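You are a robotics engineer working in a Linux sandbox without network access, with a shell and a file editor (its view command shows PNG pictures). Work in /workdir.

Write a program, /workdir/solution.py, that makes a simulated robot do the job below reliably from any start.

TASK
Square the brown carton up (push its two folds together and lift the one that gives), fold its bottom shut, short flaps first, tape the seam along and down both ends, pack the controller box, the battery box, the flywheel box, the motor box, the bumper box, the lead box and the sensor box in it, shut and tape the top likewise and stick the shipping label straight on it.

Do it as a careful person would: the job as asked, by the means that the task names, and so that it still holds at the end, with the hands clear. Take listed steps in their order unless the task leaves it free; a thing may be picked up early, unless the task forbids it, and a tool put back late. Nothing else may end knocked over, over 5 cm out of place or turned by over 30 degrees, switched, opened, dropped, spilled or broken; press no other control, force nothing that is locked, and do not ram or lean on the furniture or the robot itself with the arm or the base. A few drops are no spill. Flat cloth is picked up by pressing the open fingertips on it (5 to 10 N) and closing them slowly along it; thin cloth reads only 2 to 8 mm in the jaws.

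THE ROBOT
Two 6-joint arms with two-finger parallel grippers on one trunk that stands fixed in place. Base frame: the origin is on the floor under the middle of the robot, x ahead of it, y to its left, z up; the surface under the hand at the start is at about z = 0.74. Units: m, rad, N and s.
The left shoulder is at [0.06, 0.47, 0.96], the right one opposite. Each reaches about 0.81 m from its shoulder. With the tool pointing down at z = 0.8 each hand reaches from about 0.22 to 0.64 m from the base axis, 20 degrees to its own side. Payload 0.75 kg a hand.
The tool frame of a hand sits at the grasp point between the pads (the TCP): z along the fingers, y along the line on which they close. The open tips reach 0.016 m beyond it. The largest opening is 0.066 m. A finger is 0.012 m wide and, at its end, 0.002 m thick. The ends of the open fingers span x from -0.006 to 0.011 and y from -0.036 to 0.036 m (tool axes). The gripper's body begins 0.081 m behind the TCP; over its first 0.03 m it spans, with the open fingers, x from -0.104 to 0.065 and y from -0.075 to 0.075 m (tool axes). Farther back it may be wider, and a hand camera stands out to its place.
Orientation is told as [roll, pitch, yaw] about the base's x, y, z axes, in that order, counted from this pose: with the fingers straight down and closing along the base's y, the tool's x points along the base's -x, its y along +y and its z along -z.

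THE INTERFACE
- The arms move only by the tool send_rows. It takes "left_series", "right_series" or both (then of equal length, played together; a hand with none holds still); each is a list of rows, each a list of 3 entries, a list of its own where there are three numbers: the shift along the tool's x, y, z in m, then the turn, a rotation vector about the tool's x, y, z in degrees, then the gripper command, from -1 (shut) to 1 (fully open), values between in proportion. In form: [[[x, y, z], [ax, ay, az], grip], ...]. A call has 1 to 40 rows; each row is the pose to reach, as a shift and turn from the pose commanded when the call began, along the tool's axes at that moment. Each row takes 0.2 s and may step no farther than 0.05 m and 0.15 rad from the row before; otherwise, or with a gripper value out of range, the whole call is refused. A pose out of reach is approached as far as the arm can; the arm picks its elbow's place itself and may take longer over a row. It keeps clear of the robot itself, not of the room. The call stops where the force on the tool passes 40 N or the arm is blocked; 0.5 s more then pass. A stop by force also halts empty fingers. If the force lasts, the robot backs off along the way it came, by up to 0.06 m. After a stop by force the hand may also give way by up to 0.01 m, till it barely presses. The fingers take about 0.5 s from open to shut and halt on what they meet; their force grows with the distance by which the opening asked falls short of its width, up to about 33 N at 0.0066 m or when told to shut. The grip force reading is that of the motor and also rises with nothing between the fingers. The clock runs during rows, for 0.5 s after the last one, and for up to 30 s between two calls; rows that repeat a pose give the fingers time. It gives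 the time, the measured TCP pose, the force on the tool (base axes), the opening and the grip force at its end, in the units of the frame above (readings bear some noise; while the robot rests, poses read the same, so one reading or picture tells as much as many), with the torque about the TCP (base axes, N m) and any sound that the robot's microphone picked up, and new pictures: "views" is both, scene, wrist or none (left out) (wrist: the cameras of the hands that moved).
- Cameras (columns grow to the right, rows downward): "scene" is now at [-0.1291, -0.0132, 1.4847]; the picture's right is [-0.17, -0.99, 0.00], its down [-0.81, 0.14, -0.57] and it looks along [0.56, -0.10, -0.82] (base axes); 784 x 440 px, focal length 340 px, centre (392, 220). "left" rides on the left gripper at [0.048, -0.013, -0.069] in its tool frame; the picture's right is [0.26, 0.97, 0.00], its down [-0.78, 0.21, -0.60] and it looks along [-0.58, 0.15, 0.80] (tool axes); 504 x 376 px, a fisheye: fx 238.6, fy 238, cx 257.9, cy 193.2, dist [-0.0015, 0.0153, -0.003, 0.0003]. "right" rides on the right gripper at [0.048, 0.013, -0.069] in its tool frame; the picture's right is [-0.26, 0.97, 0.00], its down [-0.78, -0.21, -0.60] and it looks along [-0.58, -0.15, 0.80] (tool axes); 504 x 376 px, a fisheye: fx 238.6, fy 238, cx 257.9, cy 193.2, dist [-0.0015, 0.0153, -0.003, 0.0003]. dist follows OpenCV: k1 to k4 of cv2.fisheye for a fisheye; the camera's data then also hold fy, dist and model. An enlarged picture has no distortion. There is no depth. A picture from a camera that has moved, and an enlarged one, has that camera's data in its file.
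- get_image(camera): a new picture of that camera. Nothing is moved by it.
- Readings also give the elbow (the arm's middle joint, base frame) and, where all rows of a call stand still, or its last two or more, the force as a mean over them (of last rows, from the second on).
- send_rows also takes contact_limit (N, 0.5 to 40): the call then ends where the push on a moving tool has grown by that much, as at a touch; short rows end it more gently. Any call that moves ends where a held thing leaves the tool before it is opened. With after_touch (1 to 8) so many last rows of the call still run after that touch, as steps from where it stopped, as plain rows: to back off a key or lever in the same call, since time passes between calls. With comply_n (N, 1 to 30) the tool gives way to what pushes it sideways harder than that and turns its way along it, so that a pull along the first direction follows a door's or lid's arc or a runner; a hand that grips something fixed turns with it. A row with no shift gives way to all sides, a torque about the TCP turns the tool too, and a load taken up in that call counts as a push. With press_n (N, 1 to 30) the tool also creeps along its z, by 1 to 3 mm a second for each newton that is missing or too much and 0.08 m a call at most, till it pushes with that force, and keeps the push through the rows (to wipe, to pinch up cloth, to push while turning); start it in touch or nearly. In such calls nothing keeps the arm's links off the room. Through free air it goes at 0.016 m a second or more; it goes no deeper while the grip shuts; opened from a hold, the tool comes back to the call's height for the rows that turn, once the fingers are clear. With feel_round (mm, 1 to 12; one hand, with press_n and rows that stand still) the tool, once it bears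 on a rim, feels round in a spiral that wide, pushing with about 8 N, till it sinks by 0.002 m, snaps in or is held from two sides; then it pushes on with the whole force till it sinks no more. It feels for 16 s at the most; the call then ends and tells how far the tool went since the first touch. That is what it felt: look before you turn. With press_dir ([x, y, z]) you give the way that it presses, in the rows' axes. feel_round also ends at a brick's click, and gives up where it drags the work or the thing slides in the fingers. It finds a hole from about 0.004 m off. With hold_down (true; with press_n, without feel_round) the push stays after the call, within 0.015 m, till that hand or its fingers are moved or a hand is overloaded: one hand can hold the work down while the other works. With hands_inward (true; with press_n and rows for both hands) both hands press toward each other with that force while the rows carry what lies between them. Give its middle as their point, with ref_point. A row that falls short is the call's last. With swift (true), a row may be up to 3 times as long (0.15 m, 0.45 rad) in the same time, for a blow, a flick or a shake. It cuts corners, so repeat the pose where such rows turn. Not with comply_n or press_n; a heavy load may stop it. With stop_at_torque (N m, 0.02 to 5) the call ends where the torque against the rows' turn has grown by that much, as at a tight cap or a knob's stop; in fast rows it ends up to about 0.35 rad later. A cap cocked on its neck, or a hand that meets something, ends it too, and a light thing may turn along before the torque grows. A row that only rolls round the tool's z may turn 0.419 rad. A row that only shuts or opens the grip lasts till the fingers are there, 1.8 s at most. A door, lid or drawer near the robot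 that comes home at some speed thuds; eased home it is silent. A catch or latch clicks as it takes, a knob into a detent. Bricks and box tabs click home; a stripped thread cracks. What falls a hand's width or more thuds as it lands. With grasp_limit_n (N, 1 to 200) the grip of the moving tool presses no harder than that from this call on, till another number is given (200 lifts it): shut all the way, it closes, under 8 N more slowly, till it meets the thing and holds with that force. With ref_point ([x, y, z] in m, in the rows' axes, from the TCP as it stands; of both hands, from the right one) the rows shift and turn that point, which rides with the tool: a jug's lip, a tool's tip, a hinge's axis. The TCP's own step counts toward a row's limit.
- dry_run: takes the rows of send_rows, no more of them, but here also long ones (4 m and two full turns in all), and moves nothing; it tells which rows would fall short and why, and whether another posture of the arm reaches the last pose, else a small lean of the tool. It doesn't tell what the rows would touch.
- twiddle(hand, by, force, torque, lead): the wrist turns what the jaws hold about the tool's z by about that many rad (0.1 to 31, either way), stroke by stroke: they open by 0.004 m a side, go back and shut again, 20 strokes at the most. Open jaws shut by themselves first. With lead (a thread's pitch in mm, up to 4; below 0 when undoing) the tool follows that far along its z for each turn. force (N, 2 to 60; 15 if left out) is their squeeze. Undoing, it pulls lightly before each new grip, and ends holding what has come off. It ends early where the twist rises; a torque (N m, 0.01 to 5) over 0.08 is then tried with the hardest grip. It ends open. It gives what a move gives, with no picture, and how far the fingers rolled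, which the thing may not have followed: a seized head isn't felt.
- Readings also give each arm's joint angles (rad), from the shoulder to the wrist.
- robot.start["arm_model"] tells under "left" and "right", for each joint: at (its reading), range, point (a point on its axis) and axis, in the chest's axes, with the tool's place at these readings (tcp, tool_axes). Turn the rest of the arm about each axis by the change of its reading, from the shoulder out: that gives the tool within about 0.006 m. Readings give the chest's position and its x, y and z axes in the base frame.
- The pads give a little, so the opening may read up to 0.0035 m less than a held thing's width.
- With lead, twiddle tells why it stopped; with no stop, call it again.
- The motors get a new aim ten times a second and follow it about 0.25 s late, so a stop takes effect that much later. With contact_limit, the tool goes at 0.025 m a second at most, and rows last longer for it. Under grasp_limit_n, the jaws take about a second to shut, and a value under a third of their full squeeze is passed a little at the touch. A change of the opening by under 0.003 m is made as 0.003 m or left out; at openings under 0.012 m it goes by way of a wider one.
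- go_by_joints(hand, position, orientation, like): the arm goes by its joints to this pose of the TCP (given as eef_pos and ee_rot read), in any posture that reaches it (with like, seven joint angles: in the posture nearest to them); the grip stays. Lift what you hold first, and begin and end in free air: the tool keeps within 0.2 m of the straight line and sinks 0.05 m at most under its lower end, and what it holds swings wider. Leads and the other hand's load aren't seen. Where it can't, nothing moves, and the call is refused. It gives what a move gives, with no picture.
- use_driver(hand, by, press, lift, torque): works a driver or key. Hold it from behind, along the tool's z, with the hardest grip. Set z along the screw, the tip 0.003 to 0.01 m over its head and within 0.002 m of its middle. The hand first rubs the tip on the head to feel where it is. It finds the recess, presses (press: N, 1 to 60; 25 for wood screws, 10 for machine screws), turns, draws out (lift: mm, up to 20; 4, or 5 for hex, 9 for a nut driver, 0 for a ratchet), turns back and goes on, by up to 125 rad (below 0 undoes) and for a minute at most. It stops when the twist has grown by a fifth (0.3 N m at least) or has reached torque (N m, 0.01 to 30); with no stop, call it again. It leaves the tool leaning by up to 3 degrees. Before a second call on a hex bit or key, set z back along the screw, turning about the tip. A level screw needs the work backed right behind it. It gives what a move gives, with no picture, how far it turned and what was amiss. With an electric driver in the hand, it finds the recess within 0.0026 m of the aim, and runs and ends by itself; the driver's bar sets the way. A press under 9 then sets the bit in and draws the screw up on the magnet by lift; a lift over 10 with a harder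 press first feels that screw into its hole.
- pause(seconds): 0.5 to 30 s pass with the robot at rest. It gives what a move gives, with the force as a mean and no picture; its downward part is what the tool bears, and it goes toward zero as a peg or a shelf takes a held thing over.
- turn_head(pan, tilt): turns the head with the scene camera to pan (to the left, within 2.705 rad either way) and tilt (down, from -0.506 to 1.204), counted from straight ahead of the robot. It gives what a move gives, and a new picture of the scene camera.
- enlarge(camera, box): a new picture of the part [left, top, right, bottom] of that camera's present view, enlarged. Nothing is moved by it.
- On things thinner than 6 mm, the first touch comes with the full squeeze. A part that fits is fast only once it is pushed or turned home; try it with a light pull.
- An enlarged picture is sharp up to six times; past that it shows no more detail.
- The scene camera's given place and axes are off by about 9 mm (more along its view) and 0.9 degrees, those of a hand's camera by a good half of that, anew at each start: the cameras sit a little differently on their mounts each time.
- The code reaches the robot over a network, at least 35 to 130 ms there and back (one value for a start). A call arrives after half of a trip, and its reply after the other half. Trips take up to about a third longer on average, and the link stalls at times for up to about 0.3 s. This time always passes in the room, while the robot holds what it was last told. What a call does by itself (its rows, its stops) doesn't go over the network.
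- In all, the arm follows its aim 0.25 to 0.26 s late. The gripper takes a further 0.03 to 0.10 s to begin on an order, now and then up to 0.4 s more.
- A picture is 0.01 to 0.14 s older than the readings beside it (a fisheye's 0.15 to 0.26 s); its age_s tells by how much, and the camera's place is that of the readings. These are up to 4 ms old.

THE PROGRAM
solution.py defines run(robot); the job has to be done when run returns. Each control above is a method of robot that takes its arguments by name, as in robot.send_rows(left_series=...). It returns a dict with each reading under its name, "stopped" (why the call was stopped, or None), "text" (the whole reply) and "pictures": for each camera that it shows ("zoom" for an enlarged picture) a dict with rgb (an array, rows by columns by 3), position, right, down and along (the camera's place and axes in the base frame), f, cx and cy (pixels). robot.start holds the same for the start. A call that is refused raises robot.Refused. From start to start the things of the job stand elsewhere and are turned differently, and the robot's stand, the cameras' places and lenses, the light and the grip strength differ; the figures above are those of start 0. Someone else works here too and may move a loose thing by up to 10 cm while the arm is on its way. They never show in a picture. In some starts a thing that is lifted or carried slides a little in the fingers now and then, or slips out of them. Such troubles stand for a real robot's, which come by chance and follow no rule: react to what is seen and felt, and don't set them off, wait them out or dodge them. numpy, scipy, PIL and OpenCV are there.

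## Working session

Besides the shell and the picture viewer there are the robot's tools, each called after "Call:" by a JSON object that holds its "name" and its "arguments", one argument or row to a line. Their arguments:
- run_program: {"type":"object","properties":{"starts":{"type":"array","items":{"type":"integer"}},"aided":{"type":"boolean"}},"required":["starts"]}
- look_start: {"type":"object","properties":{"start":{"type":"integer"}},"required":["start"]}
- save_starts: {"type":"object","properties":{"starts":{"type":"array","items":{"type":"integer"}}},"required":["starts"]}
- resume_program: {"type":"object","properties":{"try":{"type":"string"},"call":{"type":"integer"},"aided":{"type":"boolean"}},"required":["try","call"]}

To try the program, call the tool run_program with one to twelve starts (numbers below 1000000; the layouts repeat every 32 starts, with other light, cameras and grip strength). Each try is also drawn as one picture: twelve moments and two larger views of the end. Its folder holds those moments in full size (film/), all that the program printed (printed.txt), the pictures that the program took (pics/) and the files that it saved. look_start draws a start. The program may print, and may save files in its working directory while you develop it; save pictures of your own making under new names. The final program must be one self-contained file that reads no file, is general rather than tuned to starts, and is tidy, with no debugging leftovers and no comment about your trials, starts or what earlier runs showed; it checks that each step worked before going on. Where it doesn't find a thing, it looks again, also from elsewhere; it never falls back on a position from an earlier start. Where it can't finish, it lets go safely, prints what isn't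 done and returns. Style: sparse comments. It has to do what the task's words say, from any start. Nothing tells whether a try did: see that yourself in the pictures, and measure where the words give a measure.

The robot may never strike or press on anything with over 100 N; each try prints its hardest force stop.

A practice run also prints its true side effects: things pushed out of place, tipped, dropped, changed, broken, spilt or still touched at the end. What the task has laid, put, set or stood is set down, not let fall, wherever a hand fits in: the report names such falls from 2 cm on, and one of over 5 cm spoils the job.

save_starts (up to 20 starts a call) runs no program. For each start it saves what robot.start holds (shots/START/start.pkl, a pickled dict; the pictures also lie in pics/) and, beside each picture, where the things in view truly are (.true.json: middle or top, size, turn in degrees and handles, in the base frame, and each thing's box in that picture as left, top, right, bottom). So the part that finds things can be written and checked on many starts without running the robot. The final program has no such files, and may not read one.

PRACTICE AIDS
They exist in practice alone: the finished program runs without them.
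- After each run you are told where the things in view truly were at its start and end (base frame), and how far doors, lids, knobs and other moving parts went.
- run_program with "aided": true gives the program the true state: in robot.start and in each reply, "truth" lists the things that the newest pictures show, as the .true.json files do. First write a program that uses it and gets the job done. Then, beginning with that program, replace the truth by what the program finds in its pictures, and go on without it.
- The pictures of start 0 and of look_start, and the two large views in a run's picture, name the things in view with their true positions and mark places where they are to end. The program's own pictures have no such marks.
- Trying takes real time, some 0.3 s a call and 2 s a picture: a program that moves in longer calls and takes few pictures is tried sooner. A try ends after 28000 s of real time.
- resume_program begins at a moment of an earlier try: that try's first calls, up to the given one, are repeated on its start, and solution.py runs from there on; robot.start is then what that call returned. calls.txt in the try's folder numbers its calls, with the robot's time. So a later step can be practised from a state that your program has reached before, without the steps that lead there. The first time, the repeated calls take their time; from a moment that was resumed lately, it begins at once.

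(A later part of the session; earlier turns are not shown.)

```bash
cd /workdir && cat src/paths.py && cat off.py
```

```text
# ------------------------------------------------------------------ where the hands go on the carton

def leant(toward, degrees, twist=0):
    """Tool axes with the wrist and the tool's x leaning toward a level direction."""
    return frame(leaning(toward, degrees), x=toward) @ rot_z(rad(twist))


def at_fold(h, fold, u, squeeze, lift=0.0, up=0.0):
    """A shut hand at its fold of the flat carton; `fold` is the left one."""
    if h == "left":
        return tip_at(fold + (squeeze / 2 - 0.004) * u + up * EZ, leant(-u, 27), SHUT)
    return tip_at(fold + (0.42 - squeeze / 2) * u + (0.002 + lift + up) * EZ, leant(-u, 10), SHUT)


def at_corner(h, foot, u, shear):
    """The left hand behind the tube's foot, the right one over its raised corner."""
    squeeze = np.interp(shear, (25, 60, 90, 100), (0.016, 0.008, 0.008, 0))
    if h == "left":
        return tip_at(foot + 0.003 * EZ + (squeeze / 2 - 0.006) * u, leant(-u, np.interp(shear, (35, 90), (27, 50))), SHUT)
    up = u * np.cos(rad(shear)) + EZ * np.sin(rad(shear))
    R = leant(-u, np.interp(shear, (30, 90, 115), (10, 27, 38)))
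    down = np.interp(shear, (70, 97), (0, 0.012)) * unit(up + EZ)
    return tip_at(foot + (0.244 - squeeze / 2) * u + 0.17 * up + 0.008 * EZ + R @ vec(-0.011, 0, 0.014) - down, R, SHUT)


def raising(h, fold, u, first, slide):
    """Poses that take the tube from one angle to square, while its foot slides."""
    shears = np.linspace(first, 90, 8)
    return [at_corner(h, fold + u * slide * (shear - first + 20) / (110 - first), u, shear) for shear in shears]


def standing_up(h, centre, yaw, shear, goal, pitch, most):
    """Pinching the bottom's short flaps and tipping the tube over its far edge: approach, turn, and leaving."""
    height = np.interp(pitch, (15, 35), (0.058, 0.04))
    ahead = heading(yaw + wrap(goal.axis - yaw, 180) + 90)
    start, end = centre + 0.1365 * heading(yaw + 90), goal.centre - 0.089 * ahead

    def pose(share, turn, rise, back=0.0, gap=SHUT):
        u = heading(yaw + share * wrap(goal.axis - yaw, 180))
        v = np.cross(EZ, u)
        grip = (SIDE[h] * 0.122 + (height + 0.085) / np.tan(rad(shear))) * u - 0.2485 * v + (0.089 + height) * EZ
        dip = rad(pitch + min(turn, most))
        R = frame(v * np.cos(dip) - EZ * np.sin(dip), y=-u)
        return Pose(start + (end - start) * share + rise * EZ + expm(-u * rad(turn)) @ grip - back * R[:, 2], R, gap)

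    lifted = [pose(share, share * most, 0.016) for share in np.linspace(0, 1, 9)]
    return ([pose(0, 0, 0.02, 0.06, 0.055), pose(0, 0, 0.005, 0.045, 0.055), pose(0, 0, 0, 0, 0.055)],
            lifted + [pose(1, most, 0), pose(1, 90, -0.002)], [pose(1, 90, 0, 0.02, 0.045), pose(1, 90, 0, 0.05, 0.045).moved(-0.03 * ahead)])


def short_flap(h, carton, angle, steep=0, reach=0.062, off=0.001):
    side = LEFT if h == "left" else RIGHT
    lean = np.interp(angle, (0, 60, 90, 150), (50, 35, 25, 6)) + steep
    return tip_at(carton.on_flap(side, angle, reach, off), leant(carton.out(side), lean, 180), SHUT)


def long_flap(h, carton, angle, skew, lean, reach=0.062, off=0.001):
    """The left hand on the far long flap, the right one on the near one."""
    side, along = (FAR, 0.05) if h == "left" else (NEAR, 0.015)
    R = leant(carton.out(side + skew + (h == "left") * angle / 6), lean + np.interp(angle, (0, 90), (8, 0)))
    return tip_at(carton.on_flap(side, angle, reach, off) + along * carton.out(LEFT), R, SHUT if h == "left" else 0.04)


def straddling(carton, up, force=0.0):
    """The open left hand with a finger on either long flap."""
    return tip_at(carton.at(0.07, 0, 0.007 + up), leant(carton.out(-15), 45), OPEN, -force * EZ)


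def dragging(carton, centre, axis, first, last, flip):
    """Pinching the near long flap and taking it along; the hand leans in the flap's plane."""
    def pinch(share, up, gap):
        there = Carton(carton.centre + share * (centre - carton.centre), carton.axis + share * (axis - carton.axis), carton.rim)
        R = frame(leaning(there.out(LEFT), first + share * (last - first)), y=flip * there.out(NEAR))
        return Pose(there.at(0, 0.087, 0.066 + up), R, gap)

    return [pinch(0, 0.05, 0.055), pinch(0, 0, 0.055), *(pinch(k, 0.001, SHUT) for k in np.linspace(0, 1, 5)), pinch(1, 0.06, 0.045)]


# The gun's frame: x along its handle to the nose, z up as it lies, the origin in the handle's middle.
GUN_TOOL = leant(-EX, 36)
GUN_GRIP = vec(0.04, 0, -0.012) - 0.01 * GUN_TOOL[:, 2]
ROLLER = vec(0.232, -0.031, 0)
GUN_BALLS = np.array([(-0.045, 0, 0, 0.022), (0.19, -0.012, 0, 0.03), (0.222, -0.025, 0, 0.026)]
                     + [(*p[:2], 0, 0.034) for p in disc(0.125, 0.023, 0.027, (0,))[::4]])


def in_hand(points):
    return (points - GUN_GRIP) @ GUN_TOOL


def gun_path(centre, yaw):
    axes = rot_z(rad(yaw))
    grasp = Pose(centre + 0.029 * EZ + axes @ GUN_GRIP, axes @ GUN_TOOL, 0.056)
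    return [grasp.moved(0.15 * EZ), grasp.moved(0.045 * EZ), grasp, grasp.moved(0.12 * EZ)]


def rolling(carton, along, up, tilt, inward=0.0, down=0.0):
    """The gun over the seam: its roller's place, its handle's angle from the axis, and its push on the carton."""
    t, w = carton.out(LEFT), carton.out(NEAR)
    nose = -t * np.cos(rad(tilt)) - EZ * np.sin(rad(tilt))
    axes = frame(w, x=nose)
    push = -np.sign(along) * inward * t - down * EZ
    return Pose(carton.at(along, 0, up) + 0.0014 * push + axes @ (GUN_GRIP - ROLLER), axes @ GUN_TOOL, SHUT, push)


def first_half(carton, force):
    """Up the right end wall, round its corner and along the seam to near the middle."""
    return [rolling(carton, *k) for k in (
        (-0.175, -0.056, 133), (-0.136, -0.056, 135), (-0.136, -0.056, 135, force), (-0.136, -0.006, 135, force),
        (-0.138, 0.012, 130), (-0.124, 0.024, 122), (-0.116, 0.016, 118, 0, force), (-0.02, 0.016, 100, 0, force), (-0.025, 0.05, 95))]


def second_half(carton, force):
    """On along the seam, down the left end wall, and away till the blade has cut the tape."""
    return [rolling(carton, *k) for k in (
        (-0.025, 0.05, 60), (-0.04, 0.016, 60), (-0.04, 0.016, 60, 0, force), (0.116, 0.016, 45, 0, force), (0.135, 0.02, 36),
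        (0.148, 0.006, 30), (0.142, -0.01, 27), (0.136, -0.01, 26, force), (0.136, -0.058, 26, force),
        (0.16, -0.052, 32), (0.18, 0.0, 45), (0.15, 0.1, 60))]


def steadying(carton, up, force=0.0):
    """The shut left hand on the far long flap, out of the gun's way."""
    return tip_at(carton.at(0, -0.062, 0.009 + up), leant(carton.out(-60), 45), SHUT, -force * EZ)


def turning_over(h, carton, middle, goal, way, pitch, flip):
    """The open fingertips of both hands on the end walls: approach, squeeze and turn, and leaving."""
    def pose(at, axis, height, turn, off=0.0, force=9.0):
        inward = SIDE[h] * heading(axis)
        spin = expm(heading(axis) * rad(turn * way))
        dip = rad(pitch * np.cos(rad(turn)))
        R = frame(inward * np.cos(dip) - spin @ EZ * np.sin(dip), y=flip * spin @ heading(axis + 90))
        return tip_at(vec(*at[:2], TABLE + height) - inward * (0.127 + off), R, OPEN, inward * force)

    def under_way(a, b, shares, height, turn):
        return [pose(a.centre + k * (b.centre - a.centre), a.axis + k * (b.axis - a.axis), height, turn) for k in shares]

    start, end = (carton.centre, carton.axis), (goal.centre, goal.axis)
    grip = 0.125
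    return ([pose(*start, grip + 0.03, 0, 0.05, 0), pose(*start, grip, 0, 0.02, 0)],
            [pose(*start, grip, 0, 0, 0), pose(*start, grip, 0)],
            under_way(carton, middle, (0, 0.5, 1), 0.175, 0)
            + [pose(middle.centre, middle.axis, 0.175, turn) for turn in range(15, 181, 15)]
            + under_way(middle, goal, (0.5, 1), 0.11, 180) + [pose(*end, 0.191 - grip - 0.003, 180)],
            [pose(*end, 0.191 - grip, 180, 0.02, 0), pose(*end, 0.23 - grip, 180, 0.06, 0)])
exec(open('/workdir/plan1.py').read().split("if __name__")[0])
import zlib
log=print
def loadck(f):
    n,name,truth,st=pickle.loads(zlib.decompress(open(f,'rb').read())); r=types.SimpleNamespace(n=n,truth=truth); return thaw(st,{},r)
def why(g,h,path,ignore=()):
    path=densify(path); arm=g.arm[h]; out=[]
    gap=max(arm.gap if a.gap is None else a.gap for a in path)
    for q in arm.postures(path[:1])[:,0]:
        Q=arm.track(path,q); m=np.nan_to_num(np.minimum(Q-LIMITS[:,0],LIMITS[:,1]-Q),nan=-9); i,k=np.unravel_index(m.argmin(),m.shape)
        c=g.clearance(h,np.nan_to_num(Q),(*ignore,OTHER[h]),gap)
        out.append(f"m{m.min():.2f}(j{k}@{i}/{len(Q)}) el{np.nanmin(Q[:,2]):.2f} w{np.nanmin(np.abs(Q[:,4])):.2f}@{np.nanargmin(np.abs(Q[:,4])) if np.isfinite(Q[:,4]).any() else -1} c{c.min()*1000:.0f}@{c.argmin()}")
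    return " | ".join(out)
def sview(j,f):
    p=load(f); return View(p,*Eyes.scene_camera(p,j.eyes.error),j.eyes.white['scene'])
def overlay(v,field,pieces,reach=.004):
    im=np.clip(v.picture['rgb']*1.4,0,255).astype(np.uint8).copy(); P,A=v.outline(pieces,.006); good,n,t=v.edges(field,P,A,reach*v.scale(P[0]))
    for p,g in zip(v.project(P),good): cv2.circle(im,(int(p[0]),int(p[1])),1,(0,255,0) if g else (255,0,255),-1)
    return im
def grey(f): return np.dstack([np.where(np.isnan(f),0,f*255),np.nan_to_num(f)*255,np.where(np.isnan(f),160,f*255)]).astype(np.uint8)
```

```bash
cd /workdir && cat src/see.py
```

```text
# ------------------------------------------------------------------ shapes

BOXES = {  # size, and hue as (red - green, green - blue) of the colour scaled to a top of 1
    "controller": ((0.078, 0.052, 0.024), (-0.18, -0.43)),
    "battery": ((0.088, 0.042, 0.032), (0.18, 0.60)),
    "flywheel": ((0.056, 0.056, 0.020), None),
    "motor": ((0.050, 0.050, 0.038), (0.65, 0.03)),
    "bumper": ((0.064, 0.044, 0.028), (0.47, 0.32)),
    "lead": ((0.070, 0.040, 0.026), (-0.47, 0.33)),
    "sensor": ((0.052, 0.038, 0.022), (0.24, -0.42)),
}
ARM_ERRORS = np.repeat((0.015, 0.05, 0.005, 0.004, 0.008), 3)  # arm joints, wrist joints, base, camera place and turn
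CARD, RED = (0.19, 0.215), (0.62, 0.04)


def cuboid(x, y, z):
    return np.array(list(itertools.product(x, y, z)), float)


def prism(profile, half):
    """A profile in x and z, drawn out along y."""
    return np.array([(x, y, z) for x, z in profile for y in (-half, half)])


def disc(x, y, radius, z):
    return np.array([(x + radius * np.cos(a), y + radius * np.sin(a), k) for a in np.arange(24) * np.pi / 12 for k in z])


def placed(shape, centre, yaw):
    return [centre + piece @ rot_z(rad(yaw)).T for piece in shape]


FLAT = [prism([(-0.205, 0), (-0.205, 0.008), (-0.035, 0.014), (0.205, 0.014), (0.205, 0.006), (0.035, 0)], 0.0485),
        prism([(-0.201, 0.004), (-0.201, 0.008), (-0.039, 0.014), (-0.039, 0.01)], 0.1327),
        prism([(-0.031, 0.01), (-0.031, 0.014), (0.201, 0.014), (0.201, 0.01)], 0.1365),
        prism([(-0.201, 0), (-0.201, 0.004), (0.031, 0.004), (0.031, 0)], 0.1365),
        prism([(0.039, 0), (0.039, 0.004), (0.201, 0.01), (0.201, 0.006)], 0.1327)]
GUN = [cuboid((-0.063, 0.065), (-0.011, 0.011), (0.014, 0.044)), disc(0.125, 0.023, 0.037, (0.055,))]
FEEDER = [cuboid((-0.06, 0.06), (-0.034, 0.075), (0, 0.072))]
LABEL = [cuboid((-0.038, 0.038), (-0.057, 0.057), (0.075,))]
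ON_FLAPS, UPRIGHT = 0.187, 0.105  # height of the upper hinges over the table
LEFT, NEAR, RIGHT, FAR = SIDES = (0, 90, 180, 270)  # the carton's walls, as turns from its axis
CLOSED = (90, 90, 90, 90)


def section(notch, shear=90):
    """The outline of the four walls, or of the narrower flaps, with the end walls at that angle."""
    up, out = heading(shear)[:2], heading(shear - 90)[:2]
    return [p for i in (-1, 1) for k in (-1, 1) for p in (vec(i * (0.12 - notch), k * 0.004) + k * 0.085 * up,
                                                          vec(i * 0.12, 0) + k * (0.085 - notch) * up + i * 0.004 * out)]


def tube(shear):
    """The carton on its front wall, its end walls raised by that angle."""
    middle = vec(0, 0.004) + 0.085 * heading(shear)[:2]
    return [prism(section(0, shear) + middle, 0.0485), prism(section(0.004, shear) + middle, 0.135)]


class Carton:
    """The standing carton: its middle on the table, its long axis, its rim's height and its upper flaps' angles."""

    def __init__(self, centre, axis, rim, angles=(0, 0, 0, 0)):
        self.centre, self.axis, self.rim, self.angles = vec(*centre[:2], TABLE), axis, rim, angles

    def out(self, side):
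        return heading(self.axis + side)

    def at(self, along=0.0, near=0.0, up=0.0):
        return self.centre + along * self.out(LEFT) + near * self.out(NEAR) + (self.rim + up) * EZ

    def on_flap(self, side, angle, reach=0.062, off=0.0):
        """A point over the outer face of a flap that is folded in by that angle."""
        out, c, s = self.out(side), np.cos(rad(angle)), np.sin(rad(angle))
        hinge = self.at() + (0.087 * out if side % 180 else 0.122 * out - 0.004 * EZ)
        return hinge + reach * (c * EZ - s * out) + (0.002 + off) * (c * out + s * EZ)

    def shape(self, angles):
        own = Carton((0, 0), 0, self.rim - TABLE)
        parts = ((0.004, (0, self.rim)), (0, (self.rim - 0.099, self.rim - 0.002)))
        return [np.array([(*p, z) for p in section(notch) for z in heights]) for notch, heights in parts] + [
            np.array([own.on_flap(side, angle, reach, off) + k * (0.116 if side % 180 else 0.081) * own.out(side + 90)
                      for reach, off, k in cuboid((0, 0.086), (-0.004, 0), (-1, 1))]) for side, angle in zip(SIDES, angles)]

    def block(self):
        height = self.rim + max(0.004, 0.086 * np.cos(rad(min(self.angles))))
        return Block(self.centre + height / 2 * EZ, self.axis, (0.248, 0.178, height))


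# ------------------------------------------------------------------ pictures

class View:
    """A picture, where its camera truly was, and its colours relative to the table's."""

    def __init__(self, picture, position=None, axes=None, white=None):
        self.picture = picture
        self.position = picture["position"] if position is None else position
        self.axes = camera_axes(picture) if axes is None else axes
        self.rgb = cv2.GaussianBlur(picture["rgb"].astype(np.float32), (0, 0), 0.8) + 4
        self.white = self.table_colour() if white is None else white
        tint = self.rgb / self.white
        top = tint.max(-1)
        self.hue = -np.diff(tint, axis=-1) / top[..., None]
        pale = top[(norm(self.hue) < 0.06) & (top > 0.45)]
        self.light = top / (np.percentile(pale, 70) if pale.size > 0.05 * top.size else 1)

    def project(self, points):
        pic, d = self.picture, (points - self.position) @ self.axes
        if pic.get("model") == "fisheye":
            r = norm(d[..., :2]) + 1e-12
            t = np.arctan2(r, d[..., 2])
            scale = t * np.polyval([*pic["dist"][::-1], 1], t * t) / r
        else:
            scale = 1 / np.maximum(d[..., 2], 1e-3)
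        return d[..., :2] * scale[..., None] * (pic["f"], pic.get("fy", pic["f"])) + (pic["cx"], pic["cy"])

    def point(self, pixel, z):
        """Where the ray of a pixel of an undistorted picture comes to the height z."""
        pic = self.picture
        ray = self.axes @ vec(pixel[0] - pic["cx"], pixel[1] - pic["cy"], pic["f"])
        return self.position + ray * (z - self.position[2]) / ray[2]

    def scale(self, point):
        return self.picture["f"] / norm(point - self.position)

    @staticmethod
    def sample(image, pixels, outside=np.nan):
        return map_coordinates(image, [pixels[..., 1] - 0.5, pixels[..., 0] - 0.5], order=1, cval=outside)

    def read(self, image, points):
        return self.sample(image, self.project(points))

    def table_colour(self):
        points = cuboid(np.linspace(0.3, 0.68, 30), np.linspace(-0.6, 0.4, 60), (TABLE,))
        colours = np.stack([self.read(self.rgb[..., k], points) for k in range(3)], -1)
        colours = colours[np.isfinite(colours[:, 0])]
        return np.median(colours[colours.min(1) > np.percentile(colours.min(1), 75)], 0)

    def likeness(self, hue):
        """How much each pixel has of a hue, from 0 to 1; None stands for black."""
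        if hue is None:
            return np.clip((0.68 - self.light) / 0.3, 0, 1) * np.clip((0.2 - norm(self.hue)) / 0.06, 0, 1)
        hue = np.array(hue, np.float32)
        share = self.hue @ hue / (hue @ hue)
        off = norm(self.hue - share[..., None] * hue) / (0.035 + 0.075 * norm(hue))
        fits = np.clip(2 - off, 0, 1) * np.clip((1.7 - share) / 0.25, 0, 1) * np.clip((self.light - 0.14) / 0.06, 0, 1)
        return np.clip(share, 0, 1) * fits

    def card(self):
        """The likeness to card; NaN where something dark stands before it."""
        dark = (self.light < 0.3) & (norm(self.hue) < 0.15)
        dark = cv2.morphologyEx(dark.astype(np.uint8), cv2.MORPH_OPEN, np.ones((9, 9), np.uint8))
        return np.where(cv2.dilate(dark, np.ones((5, 5), np.uint8)), np.float32("nan"), self.likeness(CARD))

    def outline(self, pieces, spacing=0.005):
        """Points on the silhouette of convex pieces, and its direction at each."""
        axes = frame(np.vstack(pieces).mean(0) - self.position, x=EY)

        def flat(points):
            d = (points - self.position) @ axes
            return d[..., :2] / d[..., 2:]

        rings = [v[cv2.convexHull(flat(v).astype(np.float32) * 1000, returnPoints=False)[:, 0]] for v in pieces]
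        found = []
        for ring in rings:
            for a, b in zip(ring, np.roll(ring, -1, 0)):
                n = int(round(norm(b - a) / spacing))
                found += [np.r_[a + (b - a) * (k + 0.5) / n, unit(b - a)] for k in range(n)]
        points, along = np.hsplit(np.array(found), 2)
        beside = flat(points) + 0.002 * unit(flat(points + 0.001 * along) - flat(points))[:, ::-1] * (1, -1)
        keep = np.ones(len(points), bool)
        for ring in rings:
            a = flat(ring)
            outward = (np.roll(a, -1, 0) - a)[:, ::-1] * (1, -1)
            keep &= ((beside[:, None] - a) * outward).sum(-1).max(1) > 0
        return points[keep], along[keep]

    def normals(self, points, along):
        pixels = self.project(points)
        return pixels, unit(self.project(points + 0.001 * along) - pixels)[:, ::-1] * (1, -1)

    def edges(self, field, points, along, reach):
        """The steps in a field near outline points: which have one, their normals, and the pixels of the steps."""
        pixels, normal = self.normals(points, along)
        offsets = np.arange(-np.ceil(reach) - 4, np.ceil(reach) + 4.1, 0.5)
        profile = self.sample(field, pixels[:, None] + normal[:, None] * offsets[:, None])
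        total = np.cumsum(np.nan_to_num(profile), 1)
        step = (2 * total[:, 6:-6] - total[:, :-12] - total[:, 12:]) / 6
        step[np.isnan(profile[:, :-12] + profile[:, 12:])] = 0
        offsets = offsets[6:-6] + 0.25
        best = np.argmax((step * (1 - 0.25 * np.abs(offsets) / offsets.max()))[:, 1:-1], 1) + 1
        a, b, c = (step[np.arange(len(step)), best + k] for k in (-1, 0, 1))
        at = offsets[best] + 0.25 * np.clip((a - c) / np.minimum(a - 2 * b + c, -1e-6), -2, 2)
        return (b > 0.33) & (b >= a - 0.01) & (b >= c - 0.01), normal, pixels + normal * at[:, None]

    def search(self, field, shape, centre, yaws, radius, step):
        """The place on a grid round the centre, and the yaw, at which a shape's outline has the most contrast."""
        grid = np.arange(-radius, radius + step / 2, step)
        shifts, width = cuboid(grid, grid, (0,)), max(2.0, 0.8 * step * self.scale(centre))
        field, best = cv2.GaussianBlur(np.nan_to_num(field), (0, 0), width / 2), (-9.0,)
        for yaw in yaws:
            points, along = self.outline(placed(shape, centre, yaw), max(0.006, 1.2 * step))
            normal, pixels = self.normals(points, along)[1] * width, self.project(points + shifts[:, None])
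            score = np.nan_to_num(self.sample(field, pixels - normal) - self.sample(field, pixels + normal)).mean(1)
            best = max(best, (score.max(), centre + shifts[score.argmax()], yaw), key=lambda b: b[0])
        return best[1:]

    def fit(self, field, shape, centre, yaw, reaches=(0.008, 0.004, 0.003)):
        """Slides a shape onto the edges of a field; gives its place, its yaw and the share of its outline found."""
        scale, share = self.scale(centre), 0.0
        for reach in reaches:
            points, along = self.outline(placed(shape, centre, yaw), 0.003)
            good, normal, target = self.edges(field, points, along, reach * scale)
            if good.sum() < 12:
                return centre, yaw, 0.0

            def misfit(x):
                moved = centre + vec(x[0], x[1], 0) + (points[good] - centre) @ rot_z(x[2]).T
                return np.r_[((self.project(moved) - target[good]) * normal[good]).sum(1) / scale / reach, x * (3, 3, 0.3)]

            result = least_squares(misfit, np.zeros(3), loss="cauchy", f_scale=0.3, x_scale=(1, 1, 10))
            centre, yaw = centre + vec(*result.x[:2], 0), yaw + np.degrees(result.x[2])
            visible = max(np.isfinite(self.read(field, points)).sum(), 0.6 * len(points))
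            share = np.clip(2 - 2 * np.abs(result.fun[:-3]), 0, 1).sum() / visible
        return centre, yaw, share

    def blobs(self, field, area, z):
        """Middles of the patches of a field that are about as large as an area, the largest first."""
        size = 1 + 2 * int(0.003 * self.scale(vec(0.45, 0, TABLE)))
        mask = cv2.morphologyEx((field > 0.6).astype(np.uint8), cv2.MORPH_CLOSE, np.ones((size, size), np.uint8))
        stats, middles = cv2.connectedComponentsWithStats(mask)[2:]
        found = [(n, self.point(middle + 0.5, z)) for n, middle in zip(stats[1:, 4], middles[1:]) if n > 15]
        found = [(n / self.scale(p) ** 2 / area, p) for n, p in found if 0.2 < p[0] < 0.85 and -0.8 < p[1] < 0.75]
        return [p for n, p in sorted(found, key=lambda f: -f[0]) if 0.12 < n < 8]

    def find_box(self, name, near=None, floor=TABLE):
        """The box as a Block, on whichever face it lies, and how well it fits."""
        size, hue = BOXES[name]
        field, best = self.likeness(hue), (None, 0.0)
        spots = self.blobs(field, size[0] * size[1], floor + 0.015)[:6] if near is None else [near]
        for order in ((0, 1, 2), (0, 2, 1), (1, 2, 0)):
            x, y, z = (size[k] for k in order)
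            shape = [CORNERS * (x, y, z) / 2]
            for spot in spots:
                spot = vec(*spot[:2], floor + z / 2)
                centre, yaw, share = self.fit(field, shape, *self.search(field, shape, spot, range(0, 180, 12), 0.016, 0.004))
                inside = np.nan_to_num(self.read(field, centre + CORNERS * (x, y, z) / 4 @ rot_z(rad(yaw)).T)).mean()
                if inside > 0.4 and share > best[1] + 0.1 * (best[0] is not None and best[0].size[2] != z):
                    best = Block(centre, yaw, (x, y, z)), share
            if best[1] > 0.8:
                break
        return best

    def find_flat(self, centre=None, yaw=None, radius=0.024):
        field = self.card()
        if centre is None:
            centre, yaw = self.search(field, FLAT, vec(0.42, -0.1, TABLE), range(-138, -41, 6), 0.3, 0.02)
        guess = self.search(field, FLAT, centre, yaw + np.arange(-9, 10, 3), radius, radius / 5)
        return self.fit(field, FLAT, *guess, reaches=(0.012, 0.006, 0.003))

    def find_card(self, build, options, centre, yaw):
        """The option whose shape fits the card best, near a place or else farther off: (option, centre, yaw, share)."""
        field, best = self.card(), (None, centre, yaw, 0.0)
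        for wide in (False, True):
            for option in options:
                shape = build(option)
                guess = self.search(field, shape, centre, yaw + np.arange(-40, 41, 10), 0.144, 0.016) if wide else (centre, yaw)
                guess = self.search(field, shape, guess[0], guess[1] + np.arange(-8, 9, 4), 0.024, 0.006)
                best = max(best, (option, *self.fit(field, shape, *guess, reaches=(0.012, 0.007))), key=lambda b: b[3])
            if best[3] > 0.45:
                break
        return best

    def find_gun(self):
        field = self.likeness(RED)
        fits = [self.fit(field, GUN, *self.search(field, GUN, vec(*spot[:2], TABLE), range(-60, 61, 5), 0.03, 0.006))
                for spot in self.blobs(field, 0.005, TABLE + 0.03)[:5]]
        return max(fits, key=lambda f: f[2], default=(None, 0.0, 0.0))

    def find_label(self):
        """The label on its feeder: found by the dark feeder, placed by its own edges."""
        dark, pale = self.likeness(None), np.clip((self.light - 0.4) / 0.4, 0, 1)
        fits = []
        for spot in self.blobs(dark, 0.016, TABLE + 0.04)[:5]:
            guess = self.search(dark, FEEDER, vec(*spot[:2], TABLE), range(-130, -45, 6), 0.048, 0.008)
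            guess = self.search(pale, LABEL, guess[0], guess[1] + np.arange(-12, 13, 3), 0.018, 0.003)
            fits.append(self.fit(pale, LABEL, *guess, reaches=(0.004, 0.003)))
        return max(fits, key=lambda f: f[2], default=(None, 0.0, 0.0))

    def find_table(self):
        """The x of the table's near edge and the y of its left edge."""
        pale = np.clip(1.5 - norm(cv2.GaussianBlur(self.hue, (0, 0), 1.5)) / 0.03, 0, 1) * (self.light > 0.4)
        xs, ys = np.arange(0.1, 0.66, 0.005), np.arange(-0.6, 0.85, 0.005)
        top = np.nan_to_num(self.read(pale, cuboid(xs, ys, (TABLE,)))).reshape(len(xs), -1)
        rows, columns = top[:, ys < 0.35].mean(1), top[xs > 0.32].mean(0)
        near = xs[np.argmax(np.cumsum(0.2 - rows))]
        return near, ys[np.argmax(np.cumsum(np.where(ys < 0.3, 1, columns - 0.35)))]


class Eyes:
    """Takes pictures with the calibrated cameras."""

    def __init__(self, rig):
        self.rig = rig
        self.error = np.zeros(6)
        self.whole = rig.robot.turn_head(pan=0.0, tilt=0.9)["pictures"]["scene"]
        self.white = {"scene": View(self.whole).white}

    @staticmethod
    def scene_camera(picture, error):
        return picture["position"] + error[:3], expm(error[3:]) @ camera_axes(picture)

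    def hand_camera(self, h, q, offset, base, mount):
        (p, R), (place, axes) = fk(h, q + offset)[:2], self.rig.arm[h].eye
        return p + base + R @ (place + mount[:3]), R @ expm(mount[3:]) @ axes

    def scene(self, points=None):
        """A new picture of the scene camera, enlarged on these points."""
        if points is None:
            picture = self.rig.robot.get_image(camera="scene")["pictures"]["scene"]
        else:
            pixels = View(self.whole, *self.scene_camera(self.whole, self.error), self.white["scene"]).project(points)
            size = vec(*self.whole["rgb"].shape[1::-1])
            half = size * np.clip((np.ptp(pixels, axis=0) / size).max(), 1 / 5, 1) / 2
            middle = np.clip((pixels.min(0) + pixels.max(0)) / 2, half, size - half)
            box = [int(k) for k in (*(middle - half), *(middle + half))]
            picture = self.rig.robot.enlarge(camera="scene", box=box)["pictures"]["zoom"]
        return View(picture, *self.scene_camera(picture, self.error), self.white["scene"])

    def hand(self, h):
        rig, arm = self.rig, self.rig.arm[h]
        rig.play({h: [(arm.want, arm.gap, arm.push)]}, views="wrist")
        camera = self.hand_camera(h, rig.joints(h), arm.offset, arm.base, arm.mount)
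        return View(rig.last["pictures"][h], *camera, self.white.get(h))

    def postures(self, h, target, direction, spread, distances):
        """Easy postures in free air from which a hand's camera looks at the target in about that direction."""
        rig, (place, axes), poses = self.rig, self.rig.arm[h].eye, []
        for *off, roll, far in rig.random.uniform((-1, -1, -1, 0, distances[0]), (1, 1, 1, 2 * np.pi, distances[1]), (1500, 5)):
            look = unit(direction + np.multiply(off, spread))
            R = frame(look, x=EX + 0.01 * EZ) @ rot_z(roll) @ rot_x(-0.25) @ axes.T
            poses.append(Pose(target - far * look - R @ place, R))
        Q = rig.arm[h].postures(poses).reshape(-1, 6)
        Q = Q[(margin(Q) > 0.2) & (np.abs(Q[:, 4]) > 0.3) & (Q[:, 2] > 0.7) & (np.abs(Q[:, 3]) < 2.3)]
        Q = Q[rig.clearance(h, Q) > 0.04] if len(Q) else Q
        if not len(Q):
            raise Failed(f"the {h} hand finds no place to look from")
        return Q

    def peer(self, h, target, direction, distances=(0.16, 0.3)):
        Q = self.postures(h, target, direction, 0.3, distances)
        self.rig.travel(h, Q[np.argmin(norm(Q - REST))])
        return self.hand(h)

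    def viewpoints(self, h, target, count):
        """Postures that show the target and tell the most about the arm's errors."""
        Q = self.postures(h, target, vec(0.3, 0.45 * SIDE[h], -1), (0.6, 0.65, 0), (0.27, 0.38))
        errors = np.array([np.hstack([jacobian(h, q), np.eye(6)[:, :3], np.kron(np.eye(2), fk(h, q)[1])]) for q in Q])
        gains = errors.swapaxes(1, 2) @ (errors / np.repeat((0.002, 0.005), 3)[:, None] ** 2)
        known, chosen = np.diag(ARM_ERRORS ** -2), []
        for _ in range(count):
            i = np.argmax(np.linalg.slogdet(known + gains)[1])
            known, gains[i] = known + gains[i], 0
            chosen.append(Q[i])
        return sorted(chosen, key=lambda q: (q[4] < 0, q[5]))

    def calibrate(self, shots, centre, yaw):
        """Fits the errors of both arms and of all cameras to views (camera, joint angles, View) of the flat carton."""
        spread = np.r_[np.repeat((0.007, 0.012), 3), 0.05, 0.05, 5, ARM_ERRORS, ARM_ERRORS]
        x = np.zeros(len(spread))

        def unpack(x):
            e = x * spread
            return e[:6], (centre + vec(e[6], e[7], 0), yaw + e[8]), {h: np.split(a, (6, 9)) for h, a in zip(HANDS, np.split(e[9:], 2))}

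        def aim_views(x):
            error, flat, arms = unpack(x)
            for h, q, view in shots:
                view.position, view.axes = self.hand_camera(h, q, *arms[h]) if h in arms else self.scene_camera(view.picture, error)
            return flat

        def misfit(x):
            at, turn = aim_views(x)
            return np.concatenate([((view.project(at + points @ rot_z(rad(turn)).T) - target) * normal).sum(1)
                                   for view, points, normal, target in seen] + [x])

        fields = [view.card() for _, _, view in shots]
        places = [view.find_flat(centre, yaw, 0.06)[:2] for _, _, view in shots]
        for reach in (12, 12, 6, 3, 2):
            seen, counts = [], []
            for (_, _, view), field, (at, turn) in zip(shots, fields, places):
                points, along = view.outline(placed(FLAT, at, turn), 0.008)
                good, normal, target = view.edges(field, points, along, reach)
                seen.append((view, (points[good] - at) @ rot_z(rad(turn)), normal[good], target[good]))
                counts.append(good.mean())
            result = least_squares(misfit, x, loss="soft_l1" if reach > 6 else "cauchy", f_scale=max(0.6, reach / 6), max_nfev=15)
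            x = result.x
            places = [aim_views(x)] * len(shots)
        self.error, flat, arms = unpack(x)
        for h, (offset, base, mount) in arms.items():
            self.rig.arm[h].offset, self.rig.arm[h].base, self.rig.arm[h].mount = offset, base, mount
        log("cal res", np.median(np.abs(result.fun)).round(2), np.round(counts, 2))  #D
        return flat, counts
```

```bash
cd /workdir && cat src/job.py
```

```text
# ------------------------------------------------------------------ the job

BODY = vec(0.248, 0.178, 0.109)
STATIONS = {"stand": (vec(0.35, -0.05, 0), 105), "bottom": (vec(0.385, -0.13, 0), 132), "turn": (vec(0.39, -0.05, 0), 112),
            "pack": (vec(0.375, -0.03, 0), 122), "top": (vec(0.43, -0.15, 0), 130)}


def on_table(centre, yaw, size):
    return Block((*centre[:2], TABLE + size[2] / 2), yaw, size)


def across(box, turn):
    """The width of a box between jaws that are turned so far from its length."""
    return box.size[1 - int(round(turn / 90)) % 2]


def span(box, turn, roll):
    """The widest that jaws can close on a box which they meet askew."""
    skew = rad(abs(wrap(turn, 90)))
    return across(box, turn) / np.cos(skew) / np.cos(rad(roll)) + 0.014 * np.tan(skew)


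def box_grasp(box, turn, lean, roll=0, slide=0.0):
    """The open hand round a box, its x turned from the box's length, its wrist leaning that way."""
    way = heading(box.yaw + turn)
    R = expm(way * rad(roll)) @ frame(leaning(way, lean), x=way)
    pad = box.centre + slide * way
    lowest = 0.005 + 0.01 * np.cos(rad(lean)) + 0.008 * abs(np.sin(rad(lean))) + 0.015 * abs(np.sin(rad(roll)))
    pad[2] = max(pad[2], box.top - box.size[2] + lowest)
    return Pose(pad - 0.006 * R[:, 2], R, min(OPEN, span(box, turn, roll) + 0.024))


def jaws(box):
    return Block(box.centre, box.yaw, (0.03, box.size[1] + 0.052, 0.1))


def pick_path(box, *how):
    grasp = box_grasp(box, *how)
    return [grasp.moved(0.025 * EZ - 0.055 * grasp.R[:, 2]), grasp.moved(0.028 * EZ), grasp, grasp.moved(0.06 * EZ)]


def put_path(box, *how):
    grasp = box_grasp(box, *how)
    return [grasp.moved(0.06 * EZ), grasp]


class Job:
    def __init__(self, robot):
        self.rig = Rig(robot)
        self.things = self.rig.things
        self.eyes = self.flat = self.tube = self.carton = self.gun = self.label = self.edges = None

    # -------------------------------------------------------------- looking

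    def calibrate(self):
        rig = self.rig
        self.things["leaflet"] = Block((0.92, 0, 0.9), 0, (0.4, 0.7, 0.4))
        self.things["clutter"] = Block((0.55, 0, 0.78), 0, (0.7, 1.4, 0.08))
        rig.rest(*HANDS)
        eyes = self.eyes = Eyes(rig)
        for _ in range(3):
            centre, yaw, _ = eyes.scene().find_flat()
            frame_points = on_table(centre, yaw, (0.47, 0.33, 0.01)).corners()
            shots = [("scene", None, eyes.scene(frame_points))]
            centre, yaw, _ = shots[0][2].find_flat(centre, yaw)
            for h in HANDS:
                views = []
                for q in eyes.viewpoints(h, centre, 8):
                    rig.travel(h, q)
                    views.append((h, eyes.hand(h), rig.joints(h)))
                rig.rest(h)
                eyes.white[h] = np.median([view.white for _, view, _ in views], 0)
                shots += [(h, q, View(view.picture, view.position, view.axes, eyes.white[h])) for _, view, q in views]
            pickle.dump(([(h, q, v.picture) for h, q, v in shots], eyes.whole, rig.robot.truth), open("cal.dat", "wb"))  #D
            (centre, yaw), shares = eyes.calibrate(shots, centre, yaw)
            now = eyes.scene(frame_points).find_flat(centre, yaw)
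            if np.median(shares) > 0.4 and now[2] > 0.5 and norm(now[0] - centre) < 0.004:
                self.flat = now[:2]
                del self.things["clutter"]
                return
        raise Failed("the cameras cannot be calibrated on the flat carton")

    def floor_at(self, point):
        return TABLE + 0.011 * ("flat" in self.things and self.things["flat"].distance(vec(*point[:2], TABLE + 0.005)) < 0)

    def spot_box(self, view, name, near=None):
        box, share = view.find_box(name, near, TABLE if near is None else self.floor_at(near))
        if near is None and box and self.floor_at(box.centre) > TABLE:
            box, share = view.find_box(name, box.centre, self.floor_at(box.centre))
        cmp_box(self.rig, name, box, share, near is not None)  #D
        if share > 0.5:
            self.things[name] = box
        return share > 0.5

    def survey(self):
        """Finds the table's edges and all the things of the job."""
        eyes = self.eyes
        self.edges = eyes.scene().find_table()
        left = eyes.scene(cuboid((0.24, 0.72), (-0.2, self.edges[1]), (TABLE,)))
        right = eyes.scene(cuboid((0.26, 0.8), (-0.66, 0.0), (TABLE, TABLE + 0.08)))
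        self.note_flat(eyes.scene(on_table(*self.flat, (0.6, 0.46, 0.01)).corners()))
        for name in BOXES:
            if not self.spot_box(left, name) and not self.spot_box(right, name):
                self.seek_box(name)
        self.note_gun(right)
        self.note_label(right)
        cmp_all(self)  #D

    def note_flat(self, view):
        centre, yaw, share = view.find_flat()
        if share < 0.45:
            raise Failed("the flat carton is not to be seen")
        self.flat, self.things["flat"] = (centre, yaw), on_table(centre, yaw, (0.41, 0.273, 0.012))

    def note_gun(self, view):
        centre, yaw, share = view.find_gun()
        if share > 0.4:
            self.gun = centre, yaw
            self.things["handle"] = on_table(centre, yaw, (0.13, 0.024, 0.046))
            self.things["roll"] = on_table(centre + rot_z(rad(yaw)) @ vec(0.155, 0.013, 0), yaw, (0.175, 0.115, 0.06))
        return share > 0.4

    def note_label(self, view):
        centre, yaw, share = view.find_label()
        if share > 0.5:
            self.label = centre, yaw
            self.things["feeder"] = on_table(centre + 0.02 * heading(yaw + 90), yaw, (0.12, 0.11, 0.075))
        return share > 0.5

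    def seek_box(self, name):
        """Looks for a box all over the table, with the arms out of the way."""
        self.rig.rest(*HANDS)
        for y in (0.3, -0.05, -0.4):
            if self.spot_box(self.eyes.scene(cuboid((0.22, 0.75), (y - 0.33, y + 0.33), (TABLE,))), name):
                return
        raise Failed(f"the {name} box is not to be seen")

    # -------------------------------------------------------------- boxes

    def grasps(self, h, name, askew=False):
        box = self.things[name]
        tilts = list(itertools.product((0, -15, 15, -30, 30), (0, -12, 12))) if askew else [(0, 0)]
        options = [(turn + skew, lean, roll) for turn in (0, 90, 180, 270) for skew, roll in tilts
                   for lean in (-30, -20, -10, 0, 10, 20, 30, 38, 45) if span(box, turn + skew, roll) < 0.0605]
        return self.rig.ranked(h, lambda *how: pick_path(box, *how), options, ignore=(name, "flat", "leaflet", OTHER[h]),
                               cost=lambda turn, lean, roll: 0.015 * abs(wrap(turn, 90)) + 0.003 * abs(lean) + 0.03 * abs(roll))

    def holds(self, h, box, how):
        return across(box, how[0]) - 0.006 < self.rig.width(h) < span(box, how[0], how[2]) + 0.003

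    def take(self, h, name, how, q):
        """Takes a box up; False if it is no longer where it was, or not in the jaws."""
        rig, planned = self.rig, self.things[name]
        rig.grip(**{h: box_grasp(planned, *how).gap})
        rig.travel(h, q)
        seen = self.spot_box(self.eyes.hand(h), name, planned.centre)
        box = self.things[name]
        turned = wrap(box.yaw - planned.yaw, 90 if box.size[0] == box.size[1] else 180)
        if not seen or box.size[2] != planned.size[2] or abs(turned) > 15:
            self.seek_box(name)
            return False
        box = Block(box.centre, planned.yaw + turned, box.size)
        _, above, grasp, lifted = pick_path(box, *how)
        rig.move(**{h: above}, shift=0.012)
        rig.settle(h)
        if rig.move(**{h: grasp}, shift=0.007):
            rig.grip(3, **{h: SHUT})
        cmp_grasp(rig, h, name, box, how)  #D
        width = across(box, how[0])
        holds = self.holds(h, box, how)
        rig.move(**{h: lifted.moved(gap=SHUT) if holds else [rig.aim(h).moved(gap=grasp.gap), lifted]}, shift=0.012)
        if not (holds and self.holds(h, box, how)):
            self.seek_box(name)
            return False
        length = box.size[:2].sum() - width
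        middles = [box.centre + k * (length - width) / 2 * heading(box.yaw + how[0]) for k in (-1, 1)]
        rig.arm[h].carry([(*(p - grasp.p) @ grasp.R, 0.55 * width) for p in middles], weight=0.8)
        self.things[name] = Block((0, 0, -1), 0, (length, width, box.size[2]))
        return True

    def put(self, h, name, spot, how, q):
        """Sets the box in the hand down; False if it was lost on the way."""
        rig = self.rig
        above, down = put_path(spot, 0, *how[1:])
        rig.travel(h, q, pace=0.8)
        holds = rig.width(h) > spot.size[1] - 0.008
        if holds:
            rig.move(**{h: down.moved(0.012 * EZ, SHUT)}, shift=0.012)
            rig.settle(h)
            rig.move(**{h: down.moved(-0.002 * EZ, SHUT)}, shift=0.004)
            holds = rig.width(h) > spot.size[1] - 0.008
        rig.arm[h].carry()
        rig.grip(2, **{h: down.gap})
        rig.move(**{h: above}, shift=0.012)
        self.things[name] = spot
        cmp_box(rig, name, spot, 1, "put")  #D
        if not holds:
            self.seek_box(name)
        return holds

    def shift_box(self, h, name, spots, askew=False):
        """Moves a box to the first of the spots (centre, yaw) that suits; False if there is none."""
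        box, rig = self.things[name], self.rig
        others = [self.things[k] for k in BOXES if k != name]
        for how, q in self.grasps(h, name, askew)[:6]:
            width = across(box, how[0])
            size = vec(box.size[:2].sum() - width, width, box.size[2])
            for centre, yaw in spots:
                spot = Block((*centre[:2], self.floor_at(centre) + size[2] / 2), yaw, size)
                if any(min(jaws(spot).gap(b), jaws(b).gap(spot)) < 0 or spot.gap(b) < 0.012 for b in others):
                    continue
                score, there = rig.rate(h, put_path(spot, 0, *how[1:]), ignore=(name, "flat", OTHER[h]))
                if score > 1.6:
                    log("shift", name, h, how, spot.centre, yaw)  #D
                    rig.rest(OTHER[h])
                    if self.take(h, name, how, q):
                        self.put(h, name, spot, how, there)
                    return True
        return False

    def work_room(self):
        """The parts of the table that the carton and the hands will need."""
        centre, yaw = self.flat
        return ([on_table(centre - 0.25 * heading(yaw), yaw, (0.12, 0.15, 0.1)), on_table(centre, yaw, (0.43, 0.3, 0.1))]
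                + [on_table(at, axis, BODY + (0.07 + 0.16 * (k == "top"), 0.07, 0)) for k, (at, axis) in STATIONS.items()])

    def parking(self, name, room):
        """Spots outside the room, those with the most space round them and in easy reach first."""
        (near, left), spots = self.edges, []
        others = [self.things[k] for k in BOXES if k != name]
        for centre in cuboid(np.arange(near + 0.05, 0.62, 0.015), np.arange(0.12, min(left - 0.04, 0.58), 0.015), (0,)):
            for yaw in (0, 90):
                spot = on_table(centre, yaw, self.things[name].size)
                rim = min(left - spot.corners()[:, 1].max(), spot.corners()[:, 0].min() - near)
                if rim > 0.018 and min(spot.gap(b) for b in room) > 0.005:
                    reach = norm(centre[:2] - shoulder("left")[:2])
                    cost = (0.4 * max(reach - 0.42, 0) - 0.1 * centre[1] - min(rim, 0.045)
                            - min(0.04, *(spot.gap(b) for b in others)) + 0.01 * (yaw > 0))
                    spots += [(cost, centre, yaw), (cost, centre, yaw + 180)]
        return [spot[1:] for spot in sorted(spots, key=lambda spot: spot[0])]

    def clear(self):
        """Moves the boxes out of the carton's way, to where the left hand can get them."""
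        relay = [(vec(x, y, 0), yaw) for x, y in ((0.37, 0.0), (0.4, 0.02), (0.34, -0.03), (0.42, -0.03)) for yaw in range(0, 360, 30)]
        for _ in range(30):
            room = self.work_room()
            astray = [k for k in BOXES if min(self.things[k].gap(b) for b in room) < 0 or not self.grasps("left", k)]
            if not astray:
                self.rig.rest(*HANDS)
                before = {k: self.things[k].centre for k in BOXES}
                self.survey()
                if all(norm(self.things[k].centre - before[k]) < 0.015 for k in BOXES):
                    return
                continue
            astray.sort(key=lambda k: (self.floor_at(self.things[k].centre) == TABLE, -self.things[k].centre[1]))
            beside = [k for k in BOXES if any(k != a and self.things[k].gap(self.things[a]) < 0.04 for a in astray)]
            if not (any(self.shift_box("left", k, self.parking(k, room)) for k in astray)
                    or any(self.shift_box(h, k, relay, askew) for askew in (False, True) for k in astray for h in HANDS[::-1])
                    or any(self.shift_box("left", k, self.parking(k, room)) for k in beside)):
                break
        raise Failed("the boxes cannot be cleared out of the way")
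```

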